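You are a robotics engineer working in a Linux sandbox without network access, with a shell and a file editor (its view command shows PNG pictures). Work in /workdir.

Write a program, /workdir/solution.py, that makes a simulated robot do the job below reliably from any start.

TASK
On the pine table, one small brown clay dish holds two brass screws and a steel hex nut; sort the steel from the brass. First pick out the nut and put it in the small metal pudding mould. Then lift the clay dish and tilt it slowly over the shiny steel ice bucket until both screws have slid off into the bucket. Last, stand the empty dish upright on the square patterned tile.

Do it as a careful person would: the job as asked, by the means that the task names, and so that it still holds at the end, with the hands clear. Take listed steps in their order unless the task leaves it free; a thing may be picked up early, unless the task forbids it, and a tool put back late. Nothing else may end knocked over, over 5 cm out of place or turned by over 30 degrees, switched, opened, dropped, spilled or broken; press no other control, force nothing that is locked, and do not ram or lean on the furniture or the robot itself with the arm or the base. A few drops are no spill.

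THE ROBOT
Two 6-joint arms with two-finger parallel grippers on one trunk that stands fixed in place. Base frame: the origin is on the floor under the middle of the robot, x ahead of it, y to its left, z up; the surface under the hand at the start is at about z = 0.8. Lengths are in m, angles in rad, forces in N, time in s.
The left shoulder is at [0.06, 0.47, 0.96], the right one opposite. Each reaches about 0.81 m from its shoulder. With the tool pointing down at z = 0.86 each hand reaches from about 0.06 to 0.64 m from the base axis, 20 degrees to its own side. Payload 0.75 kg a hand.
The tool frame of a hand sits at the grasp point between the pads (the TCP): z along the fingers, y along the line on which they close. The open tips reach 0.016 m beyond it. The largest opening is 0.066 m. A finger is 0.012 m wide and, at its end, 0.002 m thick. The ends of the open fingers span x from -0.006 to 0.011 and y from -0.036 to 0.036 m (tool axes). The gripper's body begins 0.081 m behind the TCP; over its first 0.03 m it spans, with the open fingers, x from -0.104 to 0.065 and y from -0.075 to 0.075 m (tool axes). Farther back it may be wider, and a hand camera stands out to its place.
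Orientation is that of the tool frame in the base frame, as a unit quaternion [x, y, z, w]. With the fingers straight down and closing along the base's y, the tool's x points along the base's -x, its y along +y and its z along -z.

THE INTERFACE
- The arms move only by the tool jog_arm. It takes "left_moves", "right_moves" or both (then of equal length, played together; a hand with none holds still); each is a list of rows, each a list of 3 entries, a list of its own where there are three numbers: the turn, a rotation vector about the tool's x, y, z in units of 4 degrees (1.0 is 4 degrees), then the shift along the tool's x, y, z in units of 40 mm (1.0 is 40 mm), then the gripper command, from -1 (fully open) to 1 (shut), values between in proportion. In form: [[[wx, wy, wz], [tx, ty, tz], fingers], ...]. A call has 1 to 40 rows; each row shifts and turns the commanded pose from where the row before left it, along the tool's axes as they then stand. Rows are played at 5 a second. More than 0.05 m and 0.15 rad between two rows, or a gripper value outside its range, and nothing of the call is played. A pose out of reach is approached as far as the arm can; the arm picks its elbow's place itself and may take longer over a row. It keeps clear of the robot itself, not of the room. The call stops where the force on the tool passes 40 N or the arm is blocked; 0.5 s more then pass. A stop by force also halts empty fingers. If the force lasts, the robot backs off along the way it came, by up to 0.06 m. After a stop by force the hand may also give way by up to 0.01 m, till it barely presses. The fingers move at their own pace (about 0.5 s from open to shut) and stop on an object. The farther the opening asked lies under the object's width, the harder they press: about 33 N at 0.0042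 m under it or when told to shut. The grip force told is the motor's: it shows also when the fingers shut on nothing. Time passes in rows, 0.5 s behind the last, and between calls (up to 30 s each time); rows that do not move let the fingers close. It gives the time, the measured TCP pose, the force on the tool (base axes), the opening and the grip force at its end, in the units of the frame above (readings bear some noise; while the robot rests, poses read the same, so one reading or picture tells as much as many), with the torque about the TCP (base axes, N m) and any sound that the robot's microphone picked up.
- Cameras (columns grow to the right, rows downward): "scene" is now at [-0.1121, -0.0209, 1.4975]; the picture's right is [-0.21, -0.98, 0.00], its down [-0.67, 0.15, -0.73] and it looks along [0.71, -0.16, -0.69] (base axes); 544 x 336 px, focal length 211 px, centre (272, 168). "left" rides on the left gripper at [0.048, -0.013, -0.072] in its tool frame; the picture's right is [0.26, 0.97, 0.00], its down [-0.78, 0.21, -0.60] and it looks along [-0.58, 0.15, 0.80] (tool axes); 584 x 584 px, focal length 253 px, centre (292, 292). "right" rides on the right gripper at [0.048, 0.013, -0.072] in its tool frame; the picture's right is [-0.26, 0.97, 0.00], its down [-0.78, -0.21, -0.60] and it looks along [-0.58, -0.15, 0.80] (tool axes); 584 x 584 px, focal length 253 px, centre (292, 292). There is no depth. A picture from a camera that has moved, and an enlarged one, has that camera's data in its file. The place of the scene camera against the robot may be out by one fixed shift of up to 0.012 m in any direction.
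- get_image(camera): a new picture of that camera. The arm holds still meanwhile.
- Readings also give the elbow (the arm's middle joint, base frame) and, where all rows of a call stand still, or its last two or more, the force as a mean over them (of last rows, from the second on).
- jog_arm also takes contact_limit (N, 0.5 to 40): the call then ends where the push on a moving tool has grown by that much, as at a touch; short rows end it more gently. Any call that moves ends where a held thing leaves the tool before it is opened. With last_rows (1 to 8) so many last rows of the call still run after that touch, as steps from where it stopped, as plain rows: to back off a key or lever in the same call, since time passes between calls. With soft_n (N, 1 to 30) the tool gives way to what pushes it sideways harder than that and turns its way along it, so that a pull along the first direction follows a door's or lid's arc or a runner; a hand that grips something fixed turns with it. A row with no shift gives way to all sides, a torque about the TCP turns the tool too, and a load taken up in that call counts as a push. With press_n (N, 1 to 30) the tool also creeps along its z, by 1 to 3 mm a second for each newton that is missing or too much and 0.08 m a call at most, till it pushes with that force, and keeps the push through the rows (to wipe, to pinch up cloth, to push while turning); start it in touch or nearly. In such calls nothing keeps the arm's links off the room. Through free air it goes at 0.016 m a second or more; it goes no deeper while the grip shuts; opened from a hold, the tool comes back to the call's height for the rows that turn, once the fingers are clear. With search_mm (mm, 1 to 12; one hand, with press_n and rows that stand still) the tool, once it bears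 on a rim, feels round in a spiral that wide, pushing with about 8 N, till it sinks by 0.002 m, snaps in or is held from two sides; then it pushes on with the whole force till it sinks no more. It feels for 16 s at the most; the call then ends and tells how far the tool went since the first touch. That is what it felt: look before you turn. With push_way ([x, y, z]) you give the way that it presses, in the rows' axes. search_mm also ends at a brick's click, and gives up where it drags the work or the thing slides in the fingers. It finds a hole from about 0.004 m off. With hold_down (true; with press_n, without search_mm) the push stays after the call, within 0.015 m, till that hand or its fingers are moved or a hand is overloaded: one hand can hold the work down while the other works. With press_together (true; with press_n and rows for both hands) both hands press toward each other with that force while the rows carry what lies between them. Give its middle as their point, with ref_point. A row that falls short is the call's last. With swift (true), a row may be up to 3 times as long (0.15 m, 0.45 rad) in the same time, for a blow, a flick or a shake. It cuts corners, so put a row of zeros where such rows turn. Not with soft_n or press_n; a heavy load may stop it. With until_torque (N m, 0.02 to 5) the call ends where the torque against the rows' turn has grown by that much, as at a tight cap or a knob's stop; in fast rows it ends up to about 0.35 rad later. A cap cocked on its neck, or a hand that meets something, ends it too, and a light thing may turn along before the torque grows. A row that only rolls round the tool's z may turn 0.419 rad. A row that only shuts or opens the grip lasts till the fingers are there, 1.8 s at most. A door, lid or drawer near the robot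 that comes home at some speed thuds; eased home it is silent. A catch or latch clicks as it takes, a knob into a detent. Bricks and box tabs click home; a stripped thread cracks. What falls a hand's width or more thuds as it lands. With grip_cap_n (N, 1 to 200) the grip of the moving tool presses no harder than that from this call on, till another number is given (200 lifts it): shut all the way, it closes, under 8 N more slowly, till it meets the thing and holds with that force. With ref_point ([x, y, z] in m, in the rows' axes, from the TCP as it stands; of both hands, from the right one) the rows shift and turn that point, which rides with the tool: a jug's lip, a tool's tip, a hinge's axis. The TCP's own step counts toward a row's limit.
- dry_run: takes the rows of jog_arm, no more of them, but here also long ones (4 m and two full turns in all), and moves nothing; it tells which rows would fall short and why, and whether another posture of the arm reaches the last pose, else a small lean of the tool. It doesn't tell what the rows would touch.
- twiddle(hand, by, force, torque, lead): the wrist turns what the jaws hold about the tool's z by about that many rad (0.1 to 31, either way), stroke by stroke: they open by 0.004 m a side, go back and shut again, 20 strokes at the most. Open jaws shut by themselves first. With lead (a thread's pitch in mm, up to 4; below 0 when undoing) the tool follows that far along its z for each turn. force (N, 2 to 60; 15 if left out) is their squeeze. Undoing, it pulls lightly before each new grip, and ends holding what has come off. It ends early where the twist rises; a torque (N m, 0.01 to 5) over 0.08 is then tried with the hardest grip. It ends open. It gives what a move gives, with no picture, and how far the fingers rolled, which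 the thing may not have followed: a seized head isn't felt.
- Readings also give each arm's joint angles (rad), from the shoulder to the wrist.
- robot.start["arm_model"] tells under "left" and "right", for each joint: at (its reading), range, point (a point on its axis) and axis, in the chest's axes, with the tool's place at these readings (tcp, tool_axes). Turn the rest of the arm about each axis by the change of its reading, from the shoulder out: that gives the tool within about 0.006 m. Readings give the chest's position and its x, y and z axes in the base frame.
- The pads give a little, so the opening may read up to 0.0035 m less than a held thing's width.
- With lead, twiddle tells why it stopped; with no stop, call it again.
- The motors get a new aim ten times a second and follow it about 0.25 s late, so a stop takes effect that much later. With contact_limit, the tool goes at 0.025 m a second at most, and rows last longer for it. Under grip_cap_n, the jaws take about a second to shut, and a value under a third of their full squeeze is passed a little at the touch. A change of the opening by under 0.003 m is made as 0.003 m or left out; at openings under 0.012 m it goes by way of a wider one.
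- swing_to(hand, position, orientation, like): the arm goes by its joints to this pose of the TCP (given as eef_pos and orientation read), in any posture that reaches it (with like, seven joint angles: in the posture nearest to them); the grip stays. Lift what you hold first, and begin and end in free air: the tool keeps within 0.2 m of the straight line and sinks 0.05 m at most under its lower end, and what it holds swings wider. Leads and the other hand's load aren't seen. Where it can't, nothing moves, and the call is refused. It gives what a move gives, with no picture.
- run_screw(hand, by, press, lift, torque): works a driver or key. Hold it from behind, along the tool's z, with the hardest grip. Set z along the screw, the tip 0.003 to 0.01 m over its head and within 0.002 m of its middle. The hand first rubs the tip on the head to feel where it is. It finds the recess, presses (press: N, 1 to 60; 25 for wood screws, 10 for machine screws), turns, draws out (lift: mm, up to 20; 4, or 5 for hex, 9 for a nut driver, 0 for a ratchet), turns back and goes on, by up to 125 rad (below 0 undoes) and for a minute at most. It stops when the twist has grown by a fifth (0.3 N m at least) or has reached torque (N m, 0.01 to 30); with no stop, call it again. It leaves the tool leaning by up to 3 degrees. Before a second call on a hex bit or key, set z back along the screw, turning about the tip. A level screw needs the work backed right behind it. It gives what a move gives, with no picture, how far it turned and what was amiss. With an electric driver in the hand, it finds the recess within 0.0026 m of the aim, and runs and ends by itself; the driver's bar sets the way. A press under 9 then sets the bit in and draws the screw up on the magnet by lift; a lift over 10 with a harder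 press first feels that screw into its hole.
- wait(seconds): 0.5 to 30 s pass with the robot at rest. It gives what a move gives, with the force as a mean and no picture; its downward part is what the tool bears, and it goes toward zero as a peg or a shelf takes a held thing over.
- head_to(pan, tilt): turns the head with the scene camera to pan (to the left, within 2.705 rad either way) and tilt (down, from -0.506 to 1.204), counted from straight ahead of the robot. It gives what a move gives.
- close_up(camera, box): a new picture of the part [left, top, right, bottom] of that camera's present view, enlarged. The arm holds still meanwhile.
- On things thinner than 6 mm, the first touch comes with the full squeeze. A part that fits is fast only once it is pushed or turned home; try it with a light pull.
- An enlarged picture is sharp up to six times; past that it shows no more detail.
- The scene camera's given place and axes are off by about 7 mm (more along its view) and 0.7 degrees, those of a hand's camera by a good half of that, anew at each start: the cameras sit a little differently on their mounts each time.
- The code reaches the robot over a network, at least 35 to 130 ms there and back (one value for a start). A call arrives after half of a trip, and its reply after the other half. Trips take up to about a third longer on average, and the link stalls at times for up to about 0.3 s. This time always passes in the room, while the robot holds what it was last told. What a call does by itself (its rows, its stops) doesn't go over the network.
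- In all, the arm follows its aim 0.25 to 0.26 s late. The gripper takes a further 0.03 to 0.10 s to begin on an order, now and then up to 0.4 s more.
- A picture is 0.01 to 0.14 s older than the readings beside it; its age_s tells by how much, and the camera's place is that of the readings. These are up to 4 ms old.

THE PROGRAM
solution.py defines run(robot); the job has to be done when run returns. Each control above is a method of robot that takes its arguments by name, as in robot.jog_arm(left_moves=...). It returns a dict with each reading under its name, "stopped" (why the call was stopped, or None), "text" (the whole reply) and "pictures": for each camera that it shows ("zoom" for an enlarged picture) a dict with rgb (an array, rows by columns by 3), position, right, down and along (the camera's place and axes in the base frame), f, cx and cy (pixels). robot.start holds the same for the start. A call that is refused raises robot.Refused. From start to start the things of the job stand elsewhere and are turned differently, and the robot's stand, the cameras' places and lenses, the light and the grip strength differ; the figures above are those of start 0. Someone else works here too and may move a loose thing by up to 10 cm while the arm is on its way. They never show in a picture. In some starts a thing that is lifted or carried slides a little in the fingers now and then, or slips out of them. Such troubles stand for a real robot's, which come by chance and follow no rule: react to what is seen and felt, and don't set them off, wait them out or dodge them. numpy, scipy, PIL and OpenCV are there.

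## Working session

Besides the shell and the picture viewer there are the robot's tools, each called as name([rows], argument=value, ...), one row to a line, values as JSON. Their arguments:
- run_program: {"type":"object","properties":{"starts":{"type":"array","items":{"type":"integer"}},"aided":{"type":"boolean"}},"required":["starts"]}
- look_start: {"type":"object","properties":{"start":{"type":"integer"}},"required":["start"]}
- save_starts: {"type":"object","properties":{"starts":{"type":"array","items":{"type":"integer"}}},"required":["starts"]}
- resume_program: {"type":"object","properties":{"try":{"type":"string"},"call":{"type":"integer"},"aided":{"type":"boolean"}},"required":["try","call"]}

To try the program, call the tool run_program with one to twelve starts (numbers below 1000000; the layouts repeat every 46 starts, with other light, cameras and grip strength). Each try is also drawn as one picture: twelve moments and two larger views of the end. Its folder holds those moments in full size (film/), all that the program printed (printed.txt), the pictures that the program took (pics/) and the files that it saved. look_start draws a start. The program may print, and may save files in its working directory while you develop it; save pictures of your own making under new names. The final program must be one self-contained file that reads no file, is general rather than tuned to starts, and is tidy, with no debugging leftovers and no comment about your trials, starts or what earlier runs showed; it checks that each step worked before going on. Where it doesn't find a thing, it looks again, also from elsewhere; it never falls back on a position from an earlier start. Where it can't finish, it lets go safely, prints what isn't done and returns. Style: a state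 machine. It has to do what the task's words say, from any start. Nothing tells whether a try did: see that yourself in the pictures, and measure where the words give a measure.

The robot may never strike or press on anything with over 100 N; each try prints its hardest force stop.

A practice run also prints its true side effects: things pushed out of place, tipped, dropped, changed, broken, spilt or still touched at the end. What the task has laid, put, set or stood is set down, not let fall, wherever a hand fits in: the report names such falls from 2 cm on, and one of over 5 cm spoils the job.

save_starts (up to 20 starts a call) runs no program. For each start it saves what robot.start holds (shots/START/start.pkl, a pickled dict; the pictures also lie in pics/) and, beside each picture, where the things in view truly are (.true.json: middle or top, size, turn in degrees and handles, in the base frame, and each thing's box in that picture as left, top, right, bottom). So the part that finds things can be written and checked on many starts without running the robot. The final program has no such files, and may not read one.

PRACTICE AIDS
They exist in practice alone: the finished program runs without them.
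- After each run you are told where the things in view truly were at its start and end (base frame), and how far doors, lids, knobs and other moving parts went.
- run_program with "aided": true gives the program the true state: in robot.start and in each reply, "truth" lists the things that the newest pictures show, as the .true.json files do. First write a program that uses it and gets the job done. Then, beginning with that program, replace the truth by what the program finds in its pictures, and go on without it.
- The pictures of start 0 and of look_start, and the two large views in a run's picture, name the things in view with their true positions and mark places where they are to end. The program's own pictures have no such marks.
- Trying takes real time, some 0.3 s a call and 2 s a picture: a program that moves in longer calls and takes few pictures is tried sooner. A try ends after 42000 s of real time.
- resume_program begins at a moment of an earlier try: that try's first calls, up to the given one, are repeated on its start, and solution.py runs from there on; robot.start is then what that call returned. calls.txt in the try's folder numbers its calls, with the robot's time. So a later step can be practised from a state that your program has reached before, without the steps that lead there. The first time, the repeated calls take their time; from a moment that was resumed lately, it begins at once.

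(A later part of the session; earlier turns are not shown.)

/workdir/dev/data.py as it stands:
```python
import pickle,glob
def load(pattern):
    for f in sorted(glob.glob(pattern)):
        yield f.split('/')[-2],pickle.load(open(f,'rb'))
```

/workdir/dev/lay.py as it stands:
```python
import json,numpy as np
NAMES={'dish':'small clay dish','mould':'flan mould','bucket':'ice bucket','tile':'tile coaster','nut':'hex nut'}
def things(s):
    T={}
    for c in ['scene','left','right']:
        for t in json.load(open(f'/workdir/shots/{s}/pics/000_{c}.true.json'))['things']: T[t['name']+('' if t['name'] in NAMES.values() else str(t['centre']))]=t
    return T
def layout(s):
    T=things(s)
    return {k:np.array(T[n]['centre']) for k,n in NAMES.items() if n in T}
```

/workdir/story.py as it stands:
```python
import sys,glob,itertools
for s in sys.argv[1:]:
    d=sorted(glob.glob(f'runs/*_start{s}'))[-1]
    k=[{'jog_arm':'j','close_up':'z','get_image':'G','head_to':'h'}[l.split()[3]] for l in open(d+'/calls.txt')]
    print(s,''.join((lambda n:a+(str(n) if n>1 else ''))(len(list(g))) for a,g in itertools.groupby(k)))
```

```bash
cd /workdir && cat src/50_plan.py
```

```text
# ---------------------------------------------------------------- planning

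JOINT_LOW = np.array([-2.6, -1.7, 0.1, -2.8, 0.3, -2.7])
JOINT_HIGH = np.array([2.6, 1.17, 3.0, 2.8, 2.1, 2.7])
EASY_STRETCH, LONGEST_STRETCH = 0.57, 0.592  # from the shoulder to the wrist
NUT_GAP, RIM_GAP = 0.027, 0.026
WALL_LEAN = np.radians(14)
YAWS = degrees(0, 350, 10)
TILTS = degrees(0, 120, 15)
HAND_OVER_COST = 4.0
EDGE_ROOM = 0.1  # a load is best kept this far in from the table's front
CLEAR_Z = 0.965  # a hand at this height passes over all the things


@dataclass
class Choice:
    """A way to do one step; an infinite cost says that there is none."""
    cost: float
    arm: Arm = None
    pose: tuple = None
    details: tuple = None


def cheapest(choices):
    return min(choices, key=lambda choice: choice.cost, default=Choice(np.inf))


def without(things, *kinds):
    return {kind: place for kind, place in things.items() if kind not in kinds}


def excess(value, free, scale):
    return (np.maximum(value - free, 0) / scale) ** 2


def finger_points(gap, backs):
    """The outer corners of both fingers at these distances behind the tip, in tool axes."""
    back, front, sign = combinations(backs, [0, 1], [-1, 1])
    x = np.where(front, 0.006 + 0.2 * back, -0.004 - 0.34 * back)
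    return np.stack([x, sign * (gap / 2 + 0.0015 + 0.43 * back), -back], -1)


def body_balls(arm, q, gap, hold=None):
    """Centres and radii of balls that stand for hand, forearm and a held dish."""
    fingers = finger_points(gap, [0.0, 0.006, 0.013, 0.022, 0.033, 0.047, 0.065])
    balls = [[*point, 0.0] for point in fingers]
    balls += [[x, y, -0.11, 0.018] for x in (-0.02, 0.012) for y in (-0.06, -0.02, 0.02, 0.06)]
    balls += [[0.05, 0, -0.102, 0.025], [-0.06, 0, -0.125, 0.03], [-0.09, 0, -0.125, 0.03], [0, 0, -0.16, 0.04]]
    if hold is not None:
        shell = np.vstack([ring(0.012, 0.0, 3), ring(0.03, 0.0, 8), ring(0.051, 0.0, 12), ring(0.06, 0.03, 16)])
        balls += [[*point, 0.0] for point in (shell - hold[0]) @ hold[1]]
    balls = np.array(balls)
    tip, axes = arm.pose_at(q)
    wrist = tip - apply(axes, WRIST_TO_TIP)
    forearm = wrist[..., None, :] + np.linspace(0, 1, 6)[:, None] * (elbow_of(arm.side, q) - wrist)[..., None, :]
    centres = np.concatenate([tip[..., None, :] + balls[:, :3] @ inverse(axes), forearm], -2)
    return centres, np.r_[balls[:, 3], np.full(6, 0.04)]


def clearance(balls, things):
    """The least room between the balls and the things, which are round and may be hollow."""
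    centres, radii = balls
    least = np.full(centres.shape[:-2], 1.0)
    for kind, place in things.items():
        shape, offset = SHAPES[kind], centres - place
        r, z = length(offset[..., :2]), offset[..., 2]
        room = np.hypot(np.maximum(r - shape.reach, 0), np.maximum(z - shape.height, 0))
        room += np.minimum(np.maximum(r - shape.reach, z - shape.height), 0)
        if shape.hollow:
            room = np.maximum(room, np.interp(z, [0, shape.height], shape.hollow) - r)
        least = np.minimum(least, (room - radii).min(-1))
    return least


def posture_cost(q, stretch):
    cost = excess(stretch, 0.53, 0.035) + excess(stretch, 0.575, 0.007)
    cost += excess(-q[..., 4], -0.65, 0.3) + excess(q[..., 4], 1.9, 0.3) + excess(np.abs(q[..., 5]), 1.2, 1.5)
    folded = (np.abs(q[..., 5]) > 2.0) & (q[..., 4] > 1.3)
    barred = (stretch > LONGEST_STRETCH) | (q < JOINT_LOW).any(-1) | (q > JOINT_HIGH).any(-1) | folded
    return np.where(barred, np.inf, cost)


def pose_cost(arm, pose, gap, things, margin=0.008):
    """How awkward these poses are for the arm, and how near they bring it to the things and the table."""
    q, stretch = arm.joints(pose)
    cost = posture_cost(q, stretch)
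    able = np.isfinite(cost)
    centres, radii = body_balls(arm, q[able], gap)
    headroom = (centres[..., radii > 0, 2] - radii[radii > 0]).min(-1) - TABLE_Z
    room = np.minimum(clearance((centres, radii), things), headroom)
    cost[able] += np.where(room < margin, np.inf, excess(-room, -0.03, 0.015))
    return cost


def litter_room(pose, points, litter):
    """The least level distance from these tool points to small loose things."""
    if not len(litter):
        return np.full(pose[0].shape[:-1], 1.0)
    placed = pose[0][..., None, :] + points @ inverse(pose[1])
    return cKDTree(litter[:, :2]).query(placed[..., :2])[0].min(-1)


def pitched(yaw, pitch):
    """Tool axes with the fingers down and closing across the yaw, the wrist leaning back by the pitch."""
    return about(2, yaw) @ about(1, np.pi - pitch)


def park_pose(arm, yaw=0.0):
    return np.array([0.3, SHOULDER[arm.side][1], 1.15]), pitched(yaw, 0.0)


def lookouts(arm):
    """Poses from which the hand's camera overlooks the arm's half of the table."""
    side = np.sign(SHOULDER[arm.side][1])
    return [(np.array([0.42, side * y, 1.05]), pitched(0.0, 0.15)) for y in (0.38, 0.14)]


def best_pose(arm, cost, pose, *details):
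    best = np.unravel_index(np.argmin(cost), cost.shape)
    return Choice(cost[best], arm, (pose[0][best], pose[1][best]), tuple(detail[best] for detail in details))


def waiting_pose(arm, things):
    """A pose out of the scene camera's way but over the table, with the load turned about the vertical only."""
    x, yaw = combinations(np.arange(0.38, 0.57, 0.03), degrees(-45, 45, 15))
    tips = np.stack([x, np.full_like(x, 0.9 * SHOULDER[arm.side][1]), np.full_like(x, CLEAR_Z)], -1)
    pose = tips, about(2, yaw - arm.q[0]) @ arm.pose[1]
    return best_pose(arm, pose_cost(arm, pose, arm.gap, things) + length(arm.joints(pose)[0] - arm.q), pose).pose


def peer_down(arm, place, things):
    """A pose that has the hand's camera over a place and looking at it between the open fingers."""
    spin, pitch, back = combinations(YAWS, degrees(0, 50, 5), [0.0, 0.02, 0.04, 0.06])
    yaw = bearing(place - SHOULDER[arm.side])
    axes = pitched(yaw, pitch) @ about(2, spin)
    tip = (place - back[:, None] * heading(yaw) - axes @ arm.eye) * [1, 1, 0] + CLEAR_Z * UP
    sight, wanted = place - tip - axes @ arm.eye, axes @ ([0.012, 0.0, 0.0] - arm.eye)
    askew = np.arccos((sight * wanted).sum(1) / length(sight) / length(wanted))
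    cost = pose_cost(arm, (tip, axes), FULL_GAP, things) + excess(askew, 0.08, 0.06) + (back / 0.03) ** 2
    return best_pose(arm, cost, (tip, axes))


def pinch(arm, part, things, like=None, shunned=()):
    """A grip on a small part, with the finger ends on the ground beside it."""
    yaw, pitch, ahead, aside = combinations(degrees(0, 354, 6), degrees(-20, 45, 5),
                                            [0, 0.002, 0.004, 0.006], [-0.002, 0, 0.002])
    period = np.pi / 3 if part.kind == "nut" else np.pi
    skew = (yaw + period / 2) % period - period / 2
    yaw = yaw + part.across + np.pi / 2
    axes = pitched(yaw, pitch)
    tip = part.place + ahead[:, None] * heading(yaw) + aside[:, None] * axes[..., 1]
    tip = tip + 0.005 * np.abs(np.sin(pitch))[:, None] * UP
    cost = pose_cost(arm, (tip, axes), NUT_GAP, without(things, "dish") if part.in_dish else things, 0.002)
    cost += (pitch / 0.5) ** 2 + (skew / 0.4) ** 2
    cost += 100 * np.abs(aside) + ((ahead - 0.009 * np.sin(pitch)) / 0.003) ** 2
    if part.in_dish:
        room = clearance(body_balls(arm, arm.joints((tip, axes))[0], NUT_GAP), {"dish": things["dish"]})
        cost += np.where(room < 0.001, np.inf, excess(-room, -0.008, 0.004))
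    sweep = np.vstack([finger_points(gap, [0.0, 0.004]) for gap in (NUT_GAP - 0.007, NUT_GAP)])
    cost += excess(-litter_room((tip, axes), np.vstack([sweep, sweep * [0, 1, 1]]), part.litter), -0.005, 0.002)
    if like is not None:
        cost += length(turn_of(axes @ like.T)) ** 2
    for failed in shunned:
        cost += 3 * np.exp(-(length(turn_of(axes @ failed.T)) / 0.3) ** 2)
    return best_pose(arm, cost, (tip, axes))


def drop_in(arm, vessel, things):
    """A pose inside the mould or the dish that leaves room to open, and from which a small part comes down gently."""
    yaw, pitch, height, shift = combinations(YAWS, degrees(0, 30, 5), [0.01, 0.0135, 0.017], np.arange(5) * 0.004)
    tip = things[vessel] + (SHAPES[vessel].floor + height)[:, None] * UP + shift[:, None] * heading(yaw)
    pose = tip, pitched(yaw, pitch)
    cost = pose_cost(arm, pose, 0.022, without(things, vessel)) + (pitch / 0.5) ** 2 + (height / 0.012) ** 2
    room = clearance(body_balls(arm, arm.joints(pose)[0], 0.022), {vessel: things[vessel]})
    cost += np.where(room < 0.003, np.inf, excess(-room, -0.008, 0.0025))
    return best_pose(arm, cost, pose)


def rim_holds(arm):
    """Tool poses in the dish's frame that pinch its wall, and how much each is disliked."""
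    pitch, flip = combinations(np.radians([-45, -37, -28, -19, -10, 0, 10, 19, 28, 37, 45]), [1, -1])
    wall = about(1, WALL_LEAN)
    axes = wall @ about(0, pitch) @ pitched(flip * np.pi / 2, 0.0)
    tip = np.array([0.0537, 0.0, 0.023]) + axes[..., 2] * (0.013 / np.cos(pitch))[:, None]
    tip[:, 2] += 0.002 * ramp(np.abs(pitch), 0.45, 0.8)
    in_view = (axes[:, 0, 1] < 0) == (arm.side == "left")
    return facing(tip, axes), (pitch / 0.35) ** 2 + np.where(in_view, 0.0, 1.0)


def holding(hold, place, frame):
    """The tool pose that has a dish, held in this way, at this place and in these axes."""
    return place + apply(frame, hold[0]), frame @ hold[1]


def held_place(hold, pose):
    """Where the thing is that a tool in this pose holds in this way."""
    return pose[0] - pose[1] @ hold[1].T @ hold[0]


def facing(tip, axes):
    """A hold on the dish, turned about the dish's axis so that the grip lies on its x axis."""
    back = about(2, -bearing(tip))
    return apply(back, tip), back @ axes


def stand_costs(arm, holds, place, things, litter=()):
    """Costs and poses, by hold and yaw, for a hand that holds a thing standing at this place."""
    pose = holding((holds[0][..., None, :], holds[1][..., None, :, :]), place, about(2, YAWS))
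    tips = np.vstack([finger_points(RIM_GAP, [0.0, 0.006]), [[0, 0, 0]]])
    return pose_cost(arm, pose, RIM_GAP, things) + excess(-litter_room(pose, tips, litter), -0.006, 0.004), pose


def rim_grip(arm, things, litter, onward, like=None):
    """A grip on the dish's wall; onward tells for each hold what the rest of the way would cost."""
    cost, pose = stand_costs(arm, rim_holds(arm)[0], things["dish"], without(things, "dish"), things["dish"] + litter)
    cost = cost + onward[:, None]
    if like is not None:
        cost += length(turn_of((pose[1] @ like.T).reshape(-1, 3, 3))).reshape(cost.shape) ** 2
    return best_pose(arm, cost, pose)


def goal_costs(arm, goal, things):
    """The holds that the arm can take on what is bound for this goal, and the cost of bringing it there with each."""
    if goal in ("mould", "dish"):
        pitch = degrees(0, 40, 10)
        return (np.zeros((len(pitch), 3)), pitched(0.0, pitch)), (pitch / 0.5) ** 2 + drop_in(arm, goal, things).cost
    holds, dislike = rim_holds(arm)
    if goal == "bucket":
        return holds, dislike + [pour(arm, hold, things).cost for hold in zip(*holds)]
    return holds, dislike + stand_costs(arm, holds, on_tile(things), without(things, "dish", "tile"))[0].min(1)


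def on_tile(things):
    return things["tile"] + SHAPES["tile"].height * UP


def free_spots(things, radius, front):
    """Places between the two arms where the table has room for a thing of this radius, and how cramped each is."""
    x, y = combinations(np.arange(front + radius, 0.62, 0.02), np.arange(-0.24, 0.25, 0.02))
    spots = np.stack([x, y, np.full_like(x, TABLE_Z)], -1)
    room = np.min([level(spots - place) - SHAPES[kind].reach - radius for kind, place in things.items()], 0)
    kept = room >= min(0.012, room.max())
    cramped = excess(-room, -0.06, 0.025) + excess(front + EDGE_ROOM, x, 0.022)
    return spots[kept], np.where(room < 0.012, np.inf, cramped)[kept]


def pour_poses(arm, hold, bucket, lip, way, slack, tilt):
    """Tool poses that tip the dish towards the bearing `way` over the spot of its rim at the angle `lip`."""
    lip, way, slack, tilt = np.broadcast_arrays(lip, way, slack, tilt)
    frame = about(2, way) @ about(1, tilt) @ about(2, -lip)
    edge = bucket + (SHAPES["bucket"].height + 0.02) * UP - 0.012 * heading(way)
    edge = edge + np.maximum(0.033 * np.cos(tilt) - 0.006 * np.sin(tilt), 0)[..., None] * UP
    edge = edge + 0.008 * np.maximum(np.cos(tilt), 0)[..., None] * UP
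    early = np.clip(1 - tilt / np.radians(65), 0, 1)
    edge = edge + (slack * early)[..., None] * heading(bearing(SHOULDER[arm.side] - bucket))
    return holding(hold, edge - apply(frame, 0.057 * heading(lip) + 0.033 * UP), frame)


def pour(arm, hold, things):
    lip, way, slack = combinations(degrees(110, 250, 17.5), degrees(0, 345, 15), [0.0, 0.035, 0.07])
    pose = pour_poses(arm, hold, things["bucket"], lip[:, None], way[:, None], slack[:, None], TILTS)
    q, stretch = arm.joints(pose)
    able = np.isfinite(posture_cost(q, stretch)).all(1) & (np.abs(np.diff(q, axis=1)).max((1, 2)) < 0.7)
    cost = np.full(len(lip), np.inf)
    cost[able] = pose_cost(arm, (pose[0][able], pose[1][able]), 0.005, without(things, "dish"), 0.012).max(1)
    cost += ((lip - np.pi) / 1.5) ** 2 + (slack / 0.1) ** 2
    return best_pose(arm, cost, (pose[0][:, 0], pose[1][:, 0]), lip, way, slack)


def raised(arm, q, height):
    """Postures with the tip brought up to this height, drawn in where the arm is too short."""
    tip, axes = forward(arm.side, q)
    wrist = tip - apply(axes, WRIST_TO_TIP) - SHOULDER[arm.side]
    z = wrist[..., 2] + np.maximum(height - tip[..., 2], 0)
    share = np.minimum(1, np.sqrt(np.maximum(np.maximum(length(wrist), 0.56) ** 2 - z ** 2, 0.01)) / level(wrist))
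    wrist = wrist * [1, 1, 0] * share[..., None] + z[..., None] * UP
    return joints_for(arm.side, SHOULDER[arm.side] + wrist + apply(axes, WRIST_TO_TIP), axes)[0]


def way_out(arm, q, things):
    """The posture, moved aside by as little as lets a held dish rise without catching on a thing beside it."""
    def rooms(postures):
        balls = body_balls(arm, postures, arm.gap, arm.hold)
        return np.array([clearance(balls, {kind: place}) for kind, place in things.items()])

    def room_to_rise(postures):
        return rooms(raised(arm, postures[..., None, :], np.linspace(TABLE_Z + 0.04, CLEAR_Z, 8))).min((0, -1))

    if arm.load != "dish" or room_to_rise(q) > 0.01:
        return q
    tip, axes = forward(arm.side, q)
    shifts = places_round(np.zeros(3), 0.09, 0.01, (0.0, 0.025))
    aside, stretch = joints_for(arm.side, tip + shifts[:, None] * np.linspace(0, 1, 8)[:, None], axes)
    room = rooms(aside)
    squeeze = (np.minimum(room[..., :1], 0.006) - room).max((0, -1))
    cost = (length(shifts) / 0.04) ** 2 + excess(squeeze, 0.0, 0.001)
    cost += excess(-room_to_rise(aside[:, -1]), -0.014, 0.003)
    cost += excess(stretch[:, -1], max(stretch[0, 0], EASY_STRETCH), 0.006)
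    return aside[np.argmin(cost), -1]


def leg(arm, start, end):
    """Postures from one to another; a held dish is kept as level as it is at the two ends."""
    step = 0.02 if arm.load == "dish" else 0.035
    tips, axes = forward(arm.side, np.array([start, end]))
    count = int(1.2 * max(length(tips[1] - tips[0]) / step, np.abs(end - start).max() / (4 * step))) + 1
    share = np.arange(1, count + 1)[:, None] / count
    share = (share + (1 - np.cos(np.pi * share)) / 2) / 2
    q = start + (end - start) * share
    if arm.load != "dish":
        return q
    normals = axes @ arm.hold[1][2]
    tip, axes = forward(arm.side, q)
    wanted = normals[0] + (normals[1] - normals[0]) * share
    righted = swing(axes @ arm.hold[1][2], wanted / length(wanted)[:, None]) @ axes
    return joints_for(arm.side, tip + apply(righted - axes, WRIST_TO_TIP), righted)[0]


def through(arm, *stops):
    """Postures that lead from the first of these through all the others."""
    return np.vstack([stops[0], *[leg(arm, a, b) for a, b in zip(stops, stops[1:]) if np.abs(b - a).max() > 0.001]])


def route(arm, goal, things):
    """Postures that lead to the goal pose: straight if that is clear, else over the top."""
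    here, there = arm.q, arm.joints(goal)[0]
    start, end = way_out(arm, here, things), way_out(arm, there, things)
    least = clearance(body_balls(arm, np.array([start, end]), arm.gap, arm.dish_hold), things).min() - 0.002
    ends = forward(arm.side, np.array([start, end]))[0]
    ways = []
    for height in [0.0, *np.arange(ends[:, 2].min() + 0.02, 1.12, 0.02)]:
        stops = [start, raised(arm, start, height), raised(arm, end, height), end]
        path = through(arm, *stops)
        centres, radii = body_balls(arm, path, arm.gap, arm.dish_hold)
        lowest = (centres[..., 2] - radii).min(-1)
        smooth = np.abs(np.diff(path, axis=0)).max(initial=0) < 0.4 and np.abs(path[:, 5]).max() < 2.95
        if smooth and lowest.min() > min(lowest[0], lowest[-1], TABLE_Z + 0.04) - 0.003:
            room = clearance((centres, radii), things)
            wanted = np.minimum(least + 0.4 * level(forward(arm.side, path)[0][:, None] - ends).min(1), 0.025)
            if (room > wanted).all():
                return through(arm, here, *stops, there)
            if room.min() >= min(least, 0.004):
                ways.append((round((room - wanted).min() / 0.003), stops))
    if not ways:
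        raise Setback(f"there is no clear way for the {arm.side} arm")
    return through(arm, here, *max(ways, key=lambda way: way[0])[1], there)


def way_up(arm, things):
    """Postures that take the hand and its load up, clear of all the things."""
    free = way_out(arm, arm.q, things)
    heights = np.arange(forward(arm.side, free)[0][2], CLEAR_Z, 0.012) + 0.012
    return np.vstack([through(arm, arm.q, free), raised(arm, free, heights)])


def stand_off(arm, target, axes, things):
    """A pose well clear of everything, from which the hand's camera sees the target."""
    back = target - 0.11 * axes[:, 2]
    for height in max(back[2], TABLE_Z + 0.14) + np.arange(0, 0.11, 0.02):
        pose = at_height(back, height), axes
        if clearance(body_balls(arm, arm.joints(pose)[0], NUT_GAP), things) > 0.03:
            break
    return within_reach(arm, pose)


def within_reach(arm, pose, longest=EASY_STRETCH):
    """The pose, drawn in towards the shoulder if it would stretch the arm too far."""
    wrist = (pose[0] - arm.lean @ pose[1] @ WRIST_TO_TIP - SHOULDER[arm.side]) * [1, 1, 0]
    return pose[0] - wrist / length(wrist) * 1.15 * max(arm.joints(pose)[1] - longest, 0), pose[1]


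def withdrawn(arm, pose, shift):
    """The pose, shifted, and drawn in as far as keeps a long arm from stretching any further."""
    return within_reach(arm, (pose[0] + shift, pose[1]), np.clip(arm.joints(pose)[1], EASY_STRETCH, LONGEST_STRETCH))
```

run_program(starts=[3048,3049,3050,3051,3052,3053,3054,3055,3056,3057,3058,3059])

```text
start 3048: the program ran to its end; ended at 193 s after 186 calls; force stops 0; side effects: none; picture: runs/063_start3048/film.png
truly, at the start (base frame, m): flan mould middle [0.367, 0.209, 0.824], turned 84.0 degrees; small clay dish middle [0.483, 0.01, 0.817], turned 90.0 degrees; ice bucket middle [0.523, 0.18, 0.859], turned 90.0 degrees; tile coaster middle [0.391, -0.185, 0.804], turned -15.0 degrees
truly, at the end (base frame, m): flan mould middle [0.365, 0.209, 0.824], turned 85.0 degrees; small clay dish middle [0.389, -0.184, 0.825], turned 6.0 degrees; ice bucket middle [0.523, 0.18, 0.859], turned 90.0 degrees; brass screw middle [0.526, 0.159, 0.808], turned 171.0 degrees; brass screw middle [0.545, 0.191, 0.808], turned -70.0 degrees; tile coaster middle [0.391, -0.185, 0.804], turned -15.0 degrees
Setback: the right camera does not find the dish standing

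start 3049: the program ran to its end; ended at 225 s after 204 calls; force stops 0; side effects: none; picture: runs/063_start3049/film.png
truly, at the start (base frame, m): hex nut middle [0.581, -0.017, 0.81], turned 93.0 degrees; flan mould middle [0.449, 0.003, 0.824], turned -93.0 degrees; small clay dish middle [0.57, -0.017, 0.817], turned 90.0 degrees; ice bucket middle [0.61, 0.153, 0.859], turned 90.0 degrees; brass screw middle [0.562, 0.006, 0.81], turned 89.0 degrees; brass screw middle [0.569, -0.037, 0.81], turned 96.0 degrees; tile coaster middle [0.459, -0.197, 0.804], turned 172.0 degrees
truly, at the end (base frame, m): hex nut middle [0.454, 0.011, 0.808], turned 110.0 degrees; flan mould middle [0.449, 0.003, 0.824], turned -93.0 degrees; small clay dish middle [0.462, -0.2, 0.825], turned -71.0 degrees; ice bucket middle [0.61, 0.153, 0.859], turned 90.0 degrees; brass screw middle [0.591, 0.134, 0.807], turned 147.0 degrees; brass screw middle [0.604, 0.16, 0.807], turned -53.0 degrees; tile coaster middle [0.459, -0.197, 0.804], turned 172.0 degrees
truly, parts that move: olive pitter lever turns from 0 (shut) to 80 (open) degrees: -0 at the start, -0 to -0 on the way, -0 at the end; almond cracker lever turns from 0 (shut) to 80 (open) degrees: -0 at the start, -0 to -0 on the way, -0 at the end

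start 3050: the program ran to its end; ended at 304 s after 280 calls; force stops 0; side effects: none; picture: runs/063_start3050/film.png
truly, at the start (base frame, m): hex nut middle [0.455, -0.09, 0.81], turned 93.0 degrees; flan mould middle [0.369, 0.045, 0.824], turned -173.0 degrees; small clay dish middle [0.444, -0.09, 0.817], turned 90.0 degrees; ice bucket middle [0.484, 0.08, 0.859], turned 90.0 degrees; brass screw middle [0.436, -0.067, 0.81], turned 89.0 degrees; brass screw middle [0.443, -0.11, 0.81], turned 96.0 degrees; tile coaster middle [0.398, -0.297, 0.804], turned 127.0 degrees
truly, at the end (base frame, m): hex nut middle [0.375, 0.07, 0.808], turned 113.0 degrees; flan mould middle [0.373, 0.078, 0.824], turned -163.0 degrees; small clay dish middle [0.396, -0.294, 0.825], turned -23.0 degrees; ice bucket middle [0.484, 0.08, 0.859], turned 90.0 degrees; brass screw middle [0.478, 0.103, 0.808], turned -154.0 degrees; brass screw middle [0.478, 0.071, 0.807], turned 170.0 degrees; tile coaster middle [0.398, -0.297, 0.804], turned 127.0 degrees
Setback: the dish slipped from the fingers
Setback: the dish slipped from the fingers

start 3051: the program ran to its end; ended at 233 s after 212 calls; force stops 0; side effects: none; picture: runs/063_start3051/film.png
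truly, at the start (base frame, m): hex nut middle [0.531, -0.078, 0.81], turned 93.0 degrees; flan mould middle [0.371, 0.12, 0.824], turned -116.0 degrees; small clay dish middle [0.52, -0.078, 0.817], turned 90.0 degrees; ice bucket middle [0.56, 0.092, 0.859], turned 90.0 degrees; brass screw middle [0.512, -0.055, 0.81], turned 89.0 degrees; brass screw middle [0.519, -0.098, 0.81], turned 96.0 degrees; tile coaster middle [0.487, -0.26, 0.804], turned -105.0 degrees
truly, at the end (base frame, m): hex nut middle [0.371, 0.116, 0.808], turned 19.0 degrees; flan mould middle [0.371, 0.12, 0.824], turned -116.0 degrees; small clay dish middle [0.485, -0.257, 0.825], turned 49.0 degrees; ice bucket middle [0.56, 0.092, 0.859], turned 90.0 degrees; brass screw middle [0.575, 0.068, 0.807], turned 35.0 degrees; brass screw middle [0.548, 0.094, 0.807], turned -77.0 degrees; tile coaster middle [0.487, -0.26, 0.804], turned -105.0 degrees

start 3052: the program ran to its end; ended at 233 s after 214 calls; force stops 0; side effects: none; picture: runs/063_start3052/film.png
truly, at the start (base frame, m): hex nut middle [0.531, -0.057, 0.81], turned 93.0 degrees; flan mould middle [0.392, 0.243, 0.824], turned 79.0 degrees; small clay dish middle [0.52, -0.057, 0.817], turned 90.0 degrees; ice bucket middle [0.56, 0.113, 0.859], turned 90.0 degrees; brass screw middle [0.512, -0.034, 0.81], turned 89.0 degrees; brass screw middle [0.519, -0.077, 0.81], turned 96.0 degrees; tile coaster middle [0.544, -0.234, 0.804], turned -142.0 degrees
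truly, at the end (base frame, m): hex nut middle [0.398, 0.246, 0.808], turned 145.0 degrees; flan mould middle [0.392, 0.243, 0.824], turned 79.0 degrees; small clay dish middle [0.546, -0.237, 0.825], turned 70.0 degrees; ice bucket middle [0.56, 0.113, 0.859], turned 90.0 degrees; brass screw middle [0.562, 0.089, 0.807], turned -5.0 degrees; brass screw middle [0.552, 0.106, 0.807], turned -154.0 degrees; tile coaster middle [0.544, -0.234, 0.804], turned -142.0 degrees

start 3053: the program ran to its end; ended at 210 s after 196 calls; force stops 0; side effects: none; picture: runs/063_start3053/film.png
truly, at the start (base frame, m): hex nut middle [0.531, -0.02, 0.81], turned 93.0 degrees; flan mould middle [0.388, 0.147, 0.824], turned 133.0 degrees; small clay dish middle [0.52, -0.02, 0.817], turned 90.0 degrees; ice bucket middle [0.56, 0.15, 0.859], turned 90.0 degrees; brass screw middle [0.512, 0.003, 0.81], turned 89.0 degrees; brass screw middle [0.519, -0.04, 0.81], turned 96.0 degrees; tile coaster middle [0.503, -0.294, 0.804], turned 94.0 degrees
truly, at the end (base frame, m): hex nut middle [0.386, 0.154, 0.808], turned 80.0 degrees; flan mould middle [0.389, 0.147, 0.824], turned 134.0 degrees; small clay dish middle [0.512, -0.294, 0.825], turned -40.0 degrees; ice bucket middle [0.56, 0.15, 0.859], turned 90.0 degrees; brass screw middle [0.566, 0.166, 0.808], turned 118.0 degrees; brass screw middle [0.544, 0.133, 0.807], turned 145.0 degrees; tile coaster middle [0.503, -0.294, 0.804], turned 94.0 degrees
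truly, parts that move: almond cracker lever turns from 0 (shut) to 80 (open) degrees: -0 at the start, -0 to -0 on the way, -0 at the end
Setback: the right camera does not find the dish standing

start 3054: the program ran to its end; ended at 138 s after 124 calls; force stops 0; side effects: none; picture: runs/063_start3054/film.png
truly, at the start (base frame, m): flan mould middle [0.354, 0.134, 0.824], turned -108.0 degrees; small clay dish middle [0.52, 0.041, 0.817], turned 90.0 degrees; ice bucket middle [0.56, 0.211, 0.859], turned 90.0 degrees; tile coaster middle [0.378, -0.099, 0.804], turned 76.0 degrees
truly, at the end (base frame, m): hex nut middle [0.351, 0.135, 0.808], turned 56.0 degrees; flan mould middle [0.354, 0.134, 0.824], turned -108.0 degrees; small clay dish middle [0.375, -0.097, 0.825], turned 69.0 degrees; ice bucket middle [0.56, 0.211, 0.859], turned 90.0 degrees; brass screw middle [0.565, 0.198, 0.807], turned 124.0 degrees; brass screw middle [0.534, 0.22, 0.807], turned 63.0 degrees; tile coaster middle [0.378, -0.099, 0.804], turned 75.0 degrees
truly, parts that move: almond cracker lever turns from 0 (shut) to 80 (open) degrees: -0 at the start, -0 to -0 on the way, -0 at the end

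start 3055: the program ran to its end; ended at 357 s after 318 calls; force stops 0; side effects: none; picture: runs/063_start3055/film.png
truly, at the start (base frame, m): flan mould middle [0.419, 0.242, 0.824], turned 50.0 degrees; small clay dish middle [0.52, 0.011, 0.817], turned 90.0 degrees; ice bucket middle [0.56, 0.181, 0.859], turned 90.0 degrees; tile coaster middle [0.42, -0.164, 0.804], turned -60.0 degrees
truly, at the end (base frame, m): hex nut middle [0.416, 0.236, 0.808], turned 144.0 degrees; flan mould middle [0.419, 0.239, 0.824], turned 47.0 degrees; small clay dish middle [0.42, -0.164, 0.825], turned 40.0 degrees; ice bucket middle [0.56, 0.181, 0.859], turned 90.0 degrees; tile coaster middle [0.42, -0.164, 0.804], turned -60.0 degrees
truly, parts that move: almond cracker lever turns from 0 (shut) to 80 (open) degrees: -0 at the start, -0 to -0 on the way, -0 at the end
Setback: the dish slipped from the fingers
Setback: the dish slipped from the fingers
Setback: the dish slipped from the fingers
Setback: the right camera does not find the dish standing
Not done: the screws are not both in the bucket

start 3056: the program ran to its end; ended at 177 s after 163 calls; force stops 0; side effects: none; picture: runs/063_start3056/film.png
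truly, at the start (base frame, m): hex nut middle [0.443, -0.04, 0.81], turned 93.0 degrees; flan mould middle [0.346, 0.098, 0.824], turned -43.0 degrees; small clay dish middle [0.432, -0.04, 0.817], turned 90.0 degrees; ice bucket middle [0.472, 0.13, 0.859], turned 90.0 degrees; brass screw middle [0.424, -0.017, 0.81], turned 89.0 degrees; brass screw middle [0.431, -0.06, 0.81], turned 96.0 degrees; tile coaster middle [0.427, -0.198, 0.804], turned 59.0 degrees
truly, at the end (base frame, m): hex nut middle [0.353, 0.107, 0.808], turned 113.0 degrees; flan mould middle [0.346, 0.098, 0.824], turned -43.0 degrees; small clay dish middle [0.427, -0.196, 0.825], turned 17.0 degrees; ice bucket middle [0.472, 0.13, 0.859], turned 90.0 degrees; brass screw middle [0.458, 0.141, 0.807], turned -7.0 degrees; brass screw middle [0.48, 0.149, 0.808], turned -179.0 degrees; tile coaster middle [0.427, -0.198, 0.804], turned 59.0 degrees

start 3057: the program ran to its end; ended at 181 s after 164 calls; force stops 0; side effects: none; picture: runs/063_start3057/film.png
truly, at the start (base frame, m): hex nut middle [0.531, 0.068, 0.81], turned 93.0 degrees; flan mould middle [0.386, 0.143, 0.824], turned -95.0 degrees; small clay dish middle [0.52, 0.068, 0.817], turned 90.0 degrees; ice bucket middle [0.56, 0.238, 0.859], turned 90.0 degrees; brass screw middle [0.512, 0.091, 0.81], turned 89.0 degrees; brass screw middle [0.519, 0.048, 0.81], turned 96.0 degrees; tile coaster middle [0.493, -0.119, 0.804], turned -72.0 degrees
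truly, at the end (base frame, m): hex nut middle [0.385, 0.143, 0.808], turned 42.0 degrees; flan mould middle [0.386, 0.143, 0.824], turned -95.0 degrees; small clay dish middle [0.498, -0.12, 0.825], turned 49.0 degrees; ice bucket middle [0.56, 0.238, 0.859], turned 90.0 degrees; brass screw middle [0.557, 0.254, 0.808], turned -161.0 degrees; brass screw middle [0.577, 0.239, 0.807], turned -164.0 degrees; tile coaster middle [0.493, -0.119, 0.804], turned -72.0 degrees
truly, parts that move: almond cracker lever turns from 0 (shut) to 80 (open) degrees: -0 at the start, -0 to -0 on the way, -0 at the end

start 3058: the program ran to its end; ended at 255 s after 236 calls; force stops 0; side effects: none; picture: runs/063_start3058/film.png
truly, at the start (base frame, m): hex nut middle [0.581, 0.136, 0.81], turned 93.0 degrees; flan mould middle [0.434, 0.293, 0.824], turned 4.0 degrees; small clay dish middle [0.57, 0.136, 0.817], turned 90.0 degrees; ice bucket middle [0.61, 0.306, 0.859], turned 90.0 degrees; brass screw middle [0.562, 0.159, 0.81], turned 89.0 degrees; brass screw middle [0.569, 0.116, 0.81], turned 96.0 degrees; tile coaster middle [0.54, -0.044, 0.804], turned -118.0 degrees
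truly, at the end (base frame, m): hex nut middle [0.436, 0.306, 0.808], turned 4.0 degrees; flan mould middle [0.437, 0.292, 0.824], turned 9.0 degrees; small clay dish middle [0.536, -0.034, 0.825], turned -65.0 degrees; ice bucket middle [0.61, 0.306, 0.859], turned 90.0 degrees; tile coaster middle [0.54, -0.044, 0.804], turned -118.0 degrees
Setback: the right camera does not find the dish standing

start 3059: the program ran to its end; ended at 141 s after 128 calls; force stops 0; side effects: none; picture: runs/063_start3059/film.png
truly, at the start (base frame, m): hex nut middle [0.531, -0.156, 0.81], turned 93.0 degrees; flan mould middle [0.37, 0.023, 0.824], turned -71.0 degrees; small clay dish middle [0.52, -0.157, 0.817], turned 90.0 degrees; ice bucket middle [0.565, 0.041, 0.859], turned 87.0 degrees; brass screw middle [0.512, -0.134, 0.81], turned 89.0 degrees; brass screw middle [0.519, -0.177, 0.81], turned 96.0 degrees; tile coaster middle [0.52, -0.415, 0.804], turned 45.0 degrees
truly, at the end (base frame, m): flan mould middle [0.37, 0.023, 0.824], turned -71.0 degrees; small clay dish middle [0.528, -0.418, 0.825], turned 34.0 degrees; ice bucket middle [0.565, 0.041, 0.859], turned 87.0 degrees; brass screw middle [0.546, 0.031, 0.807], turned -72.0 degrees; brass screw middle [0.534, 0.041, 0.812], turned -86.0 degrees; tile coaster middle [0.52, -0.415, 0.804], turned 45.0 degrees
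truly, parts that move: burger press lever turns from 0 (shut) to 80 (open) degrees: -0 at the start, -0 to -0 on the way, -0 at the end; almond cracker lever turns from 0 (shut) to 80 (open) degrees: -0 at the start, -0 to -0 on the way, -0 at the end; olive pitter lever turns from 0 (shut) to 80 (open) degrees: -0 at the start, -0 to -0 on the way, -0 at the end
```

```bash
cd /workdir && cat t63.py; cat t67.py; cat mould.py; python mould.py 3048,0.365,0.209 3059,0.37,0.023; cp v/a.png v/m.png; python story.py 3050 3055 3058
```

```text
exec(open('dev/ld.py').read())
import glob,json
def PIC(f):
    c=json.load(open(f[:f.rindex('.')]+'.json'));return dict(c,rgb=cv2.imread(f[:f.rindex('.')]+'.png')[...,::-1])
data=[]
for d in sorted(sum([glob.glob(f'runs/{a}_*') for a in sys.argv[1:]],[])):
    for side in SIDES:
        F=sorted(glob.glob(d+f'/pics/*_{side}.json'))
        if len(F)<2: continue
        g=balance(PIC(F[1])['rgb'],FINGER_TINT)
        for f in F:
            c=json.load(open(f));p=np.array(c['position'])
            if 1.0<p[2]<1.075 and c['along'][2]<-0.85:
                v=View(dict(PIC(f),gains=g))
                pl=places_round(at_height(p,0.8),0.1,0.005);s=likeness(v,silhouette('bucket'),v.grey,pl)
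                if s.max()>0.5: data.append((f,g,pl[np.argmax(s)]))
pickle.dump(data,open('bucket_files.pkl','wb'));print(len(data))
exec(open('dev/ld.py').read())
import glob,json
def PIC(f):
    c=json.load(open(f[:f.rindex('.')]+'.json'));return dict(c,rgb=cv2.imread(f[:f.rindex('.')]+'.png')[...,::-1])
T=[]
for f,g,b in pickle.load(open('bucket_files.pkl','rb')):
    name=f.split('/')[1].split('start')[1]+'/'+f.split('/')[-1][:3]
    v=View(dict(PIC(f),gains=g));t=time.time();c=screws_in(v,b);T.append(time.time()-t)
    if v.note[2][0]!=2 or v.note[2][1]>20: print(name,c,v.note[2])
print(len(T),max(T))
import cv2,numpy as np,json,glob,sys
ims=[]
for a in sys.argv[1:]:
    s,x,y=a.split(',');d=sorted(glob.glob(f'runs/*_start{s}'))[-1];m=np.array([float(x),float(y),0.81]);best=None
    for f in sorted(glob.glob(d+'/pics/*_left.json')+glob.glob(d+'/pics/*_right.json')):
        c=json.load(open(f));p=np.array(c['position'])
        if np.linalg.norm((p-m)[:2])<0.075 and p[2]<0.99 and np.linalg.norm(m-p)<0.19:
            l=np.array([c['right'],c['down'],c['along']])@(m-p)
            u=c['f']*l[:2]/l[2]+292
            if l[2]>0 and abs(u[0]-292)<110 and 60<u[1]<300: best=f,u
    f,u=best;im=np.pad(cv2.imread(f[:-4]+'png'),((150,150),(150,150),(0,0)));u=u.astype(int)+150
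    im=cv2.resize(im[u[1]-140:u[1]+140,u[0]-140:u[0]+140],(200,200));cv2.putText(im,s+' '+f.split('/')[-1][:3],(3,16),0,0.55,(0,255,0),2);ims.append(im)
while len(ims)%6: ims.append(0*ims[0])
cv2.imwrite('v/a.png',np.vstack([np.hstack(ims[i:i+6]) for i in range(0,len(ims),6)]))
3050 jGjGhGz11j2z4Gj2Gj7z4Gj2Gj8Gjz6j2z4Gj2GjGj3Gj5z11j2z4Gj2Gj2Gj3Gjz4j8z11j2z4GjGj4Gj3Gj5z11j2z4GjGj2Gj3Gj2Gzjzj3G2jz4j11z11j2Gjz11j2z4Gj2Gj3Gj5Gjz4j8z13
3055 jGjGhGz11j2z4Gj2Gj9z4GjGj5Gjz6j2z4Gj2Gj3Gj7z11j2z4GjGj3Gj9z11j2z4GjGj2Gj3GjG2j5z11j2z4Gj2Gj2Gj5GjGzjzj3G2jz4j10z11j2Gjz11j2GjGjGj2GjGjz11j2z4Gj2Gj2z11j2z4Gj2Gj2Gj3Gjz4j9z13j
3058 jGjGhGz11j2z4Gj4Gj6z4Gj2Gj5Gjz6j2z4GjGj2Gj3GjGzjzj3G2jz4j9z11j2Gjz11j2z4GjGj2z11j2z4Gj2GjGj7Gjz4j10z13j2z4GjGjGj3Gj2z4j10z13
```

View /workdir/runs/063_start3055/film.png

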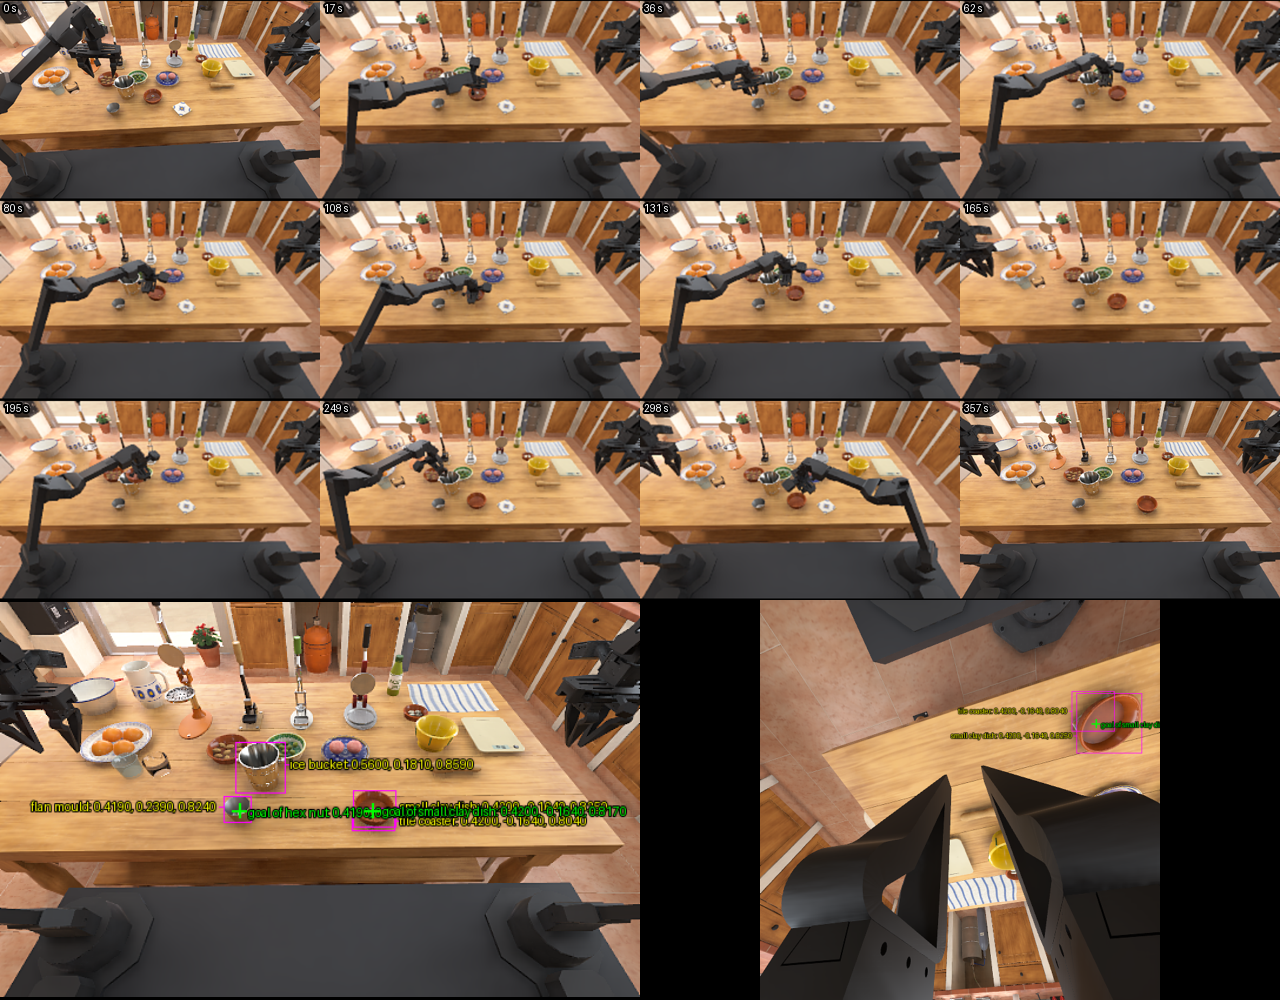

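```bash
cd /workdir && cat dev/ld.py; python t63.py 063; python t67.py; python - <<'E'
import pickle,cv2,numpy as np,json
ims=[]
for f,g,b in pickle.load(open('bucket_files.pkl','rb')):
    if not any(s in f for s in ('3055','3058')): continue
    c=json.load(open(f));p=np.array(c['position'])
    l=np.array([c['right'],c['down'],c['along']])@(b-p);u=(c['f']*l[:2]/l[2]+292).astype(int)
    im=cv2.imread(f[:-4]+'png')[u[1]-60:u[1]+60,u[0]-60:u[0]+60]
    im=cv2.resize(im,(420,420),interpolation=cv2.INTER_CUBIC);cv2.putText(im,f.split('start')[1][:4]+' '+f.split('/')[-1][:3],(3,16),0,0.55,(0,255,0),2);ims.append(im)
m=cv2.imread('v/m.png')[:, :400]
row=np.hstack(ims);m=np.pad(m,((0,0),(0,row.shape[1]-400),(0,0)))
cv2.imwrite('v/a.png',np.vstack([row,m]))
E
```

```text
import sys,time,pickle;sys.path.insert(0,'/workdir/dev')
from lay import *
from data import *
for f in ['10_head','20_kin','30_arm','40_vision','50_plan']: exec(open(f'/workdir/src/{f}.py').read())
np.set_printoptions(precision=3,suppress=True,linewidth=200)
def true(r,k):
    t=[t for t in r['truth'] if t['name']==NAMES[k]]
    return at_height(t[0]['centre'],0.8) if t else None
def pic(r): return list(r['pictures'].values())[0]
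def pose_of(rd,h):
    axes=Rotation.from_quat(rd[h+'_orientation']).as_matrix();return np.array(rd[h+'_eef_pos'])+axes@TCP_TO_TIP,axes
def run_data(run):
    D={d['n']:d for d in pickle.load(open(f'/workdir/runs/{run}/log.pkl','rb')) if d['cam']};G={}
    for d in D.values():
        p=pic(d['r'])
        if d['cam'] not in G: G[d['cam']]=balance(p['rgb'],FINGER_TINT if d['cam'] in SIDES else TRUNK_TINT)
        p['gains']=G[d['cam']]
    return D
def hview(d):
    h=d['cam'];a=d['arms'][h];return hand_view(pic(d['r']),pose_of(d['rd'],h),d['rd'][h+'_finger_gap'],a['err'],a['lean'])
def bgr(d): return np.ascontiguousarray(pic(d['r'])['rgb'][...,::-1])
def dots(im,v,pts,col=(0,255,0),r=1):
    for p in v.project(np.reshape(pts,(-1,3))): cv2.circle(im,tuple(p.round().astype(int).tolist()),r,col,-1)
def show(ims,cols,f='/workdir/v/a.png',scale=1):
    ims=[np.dstack([(np.clip(i,0,1)*255).astype(np.uint8)]*3) if i.ndim==2 else i for i in ims]
    ims=[cv2.resize(i,None,fx=scale,fy=scale,interpolation=cv2.INTER_AREA) for i in ims]
    h=max(i.shape[0] for i in ims);w=max(i.shape[1] for i in ims);M=np.zeros((-(-len(ims)//cols)*h,cols*w,3),np.uint8)
    for k,i in enumerate(ims): M[k//cols*h:k//cols*h+i.shape[0],k%cols*w:k%cols*w+i.shape[1]]=i
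    cv2.imwrite(f,M)
def moves(run):
    last={}
    for n,d in run_data(run).items():
        for t in d['r'].get('truth',[]):
            if t['name'] in list(NAMES.values())[:4]:
                c=np.array(t['centre']);k=t['name']
                if k in last and level(c-last[k][1])>0.012 and not(k==NAMES['dish'] and (c[2]>0.83 or last[k][1][2]>0.83)):
                    print(run,k,'moved',((c-last[k][1])*1e3).round(),'between',last[k][0],n,d['state'],'t',d['rd']['clock'],'tips',[pose_of(x,h)[0].round(2) for x in (last[k][2],d['rd']) for h in SIDES if pose_of(x,h)[0][2]<1.1])
                last[k]=n,c,d['rd']
def held_view(d):
    v=hview(d);h=d['cam'];a=d['arms'][h];hold=a['hold'];rp=pose_of(d['rd'],h)
    v.straighten(swing(UP,a['lean'].T@rp[1]@hold[1][2]));axes=v.lean.T@rp[1]
    return v,v.tip-axes@hold[1].T@hold[0]
class _L: pass
def arms_of(d):
    l=_L();l.reading=dict(d['rd'],pictures={h:dict(position=np.zeros(3),along=np.zeros(3)) for h in SIDES});o=[]
    for h in SIDES:
        a=Arm(l,h);x=d['arms'][h];a.lean,a.offset,a.load,a.hold,a.camera_error=x['lean'],x['offset'],x['load'],x['hold'],x['err'];o.append(a)
    return o
def sview(d,show_load=False,pad=0.015):
    v=View(pic(d['r']));A=arms_of(d);off=[a.offset for a in A if a.offset is not None]
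    for a in A:
        c,r=body_balls(a,a.q,a.gap,None if show_load else a.dish_hold);v.hide_balls(c-(a.offset if a.offset is not None else off[0] if off else 0),r+(0.03 if a.offset is None else pad))
    return v
14
3050/252 2 (2, np.int64(22))
3053/137 3 (3, np.int64(0))
3055/245 1 (1, np.int64(0))
3055/261 1 (1, np.int64(0))
3058/226 0 (0, np.int64(0))
14 0.44166064262390137
```

View /workdir/v/a.png

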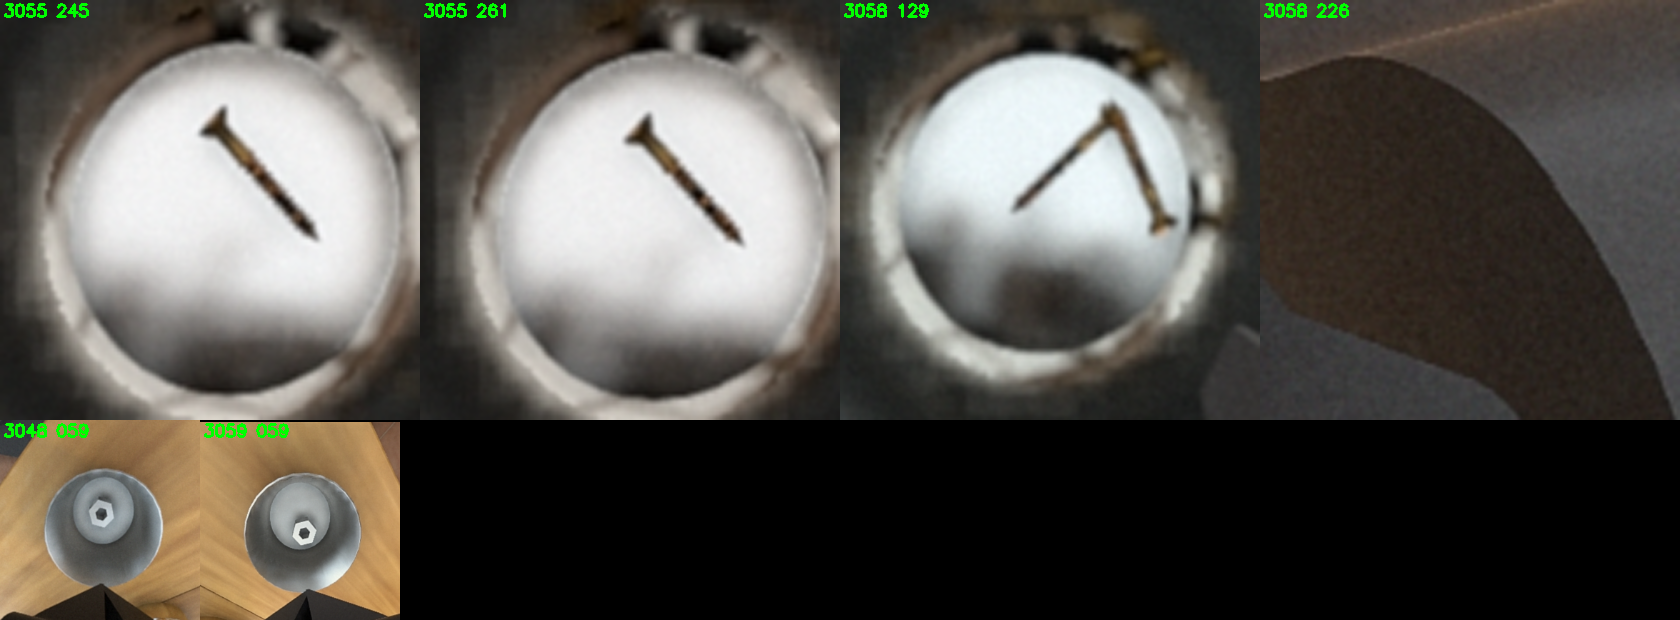

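```bash
cd /workdir && python - <<'E'
import cv2,numpy as np,glob
F=sorted(glob.glob('runs/063_start3055/pics/*_left.png'))
print([f.split('/')[-1][:3] for f in F])
F=[f for f in F if 68<int(f.split('/')[-1][:3])<232]
ims=[]
for f in F:
    im=cv2.resize(cv2.imread(f),(300,300),interpolation=cv2.INTER_AREA);cv2.putText(im,f.split('/')[-1][:3],(3,16),0,0.55,(0,255,0),2);ims.append(im)
while len(ims)%6: ims.append(0*ims[0])
cv2.imwrite('v/a.png',np.vstack([np.hstack(ims[i:i+6]) for i in range(0,len(ims),6)]))
E
```

```text
['000', '002', '027', '030', '047', '049', '057', '073', '076', '081', '110', '112', '117', '148', '150', '153', '158', '161', '162', '188', '191', '194', '201', '204', '212', '213', '245', '261', '263', '265']
```

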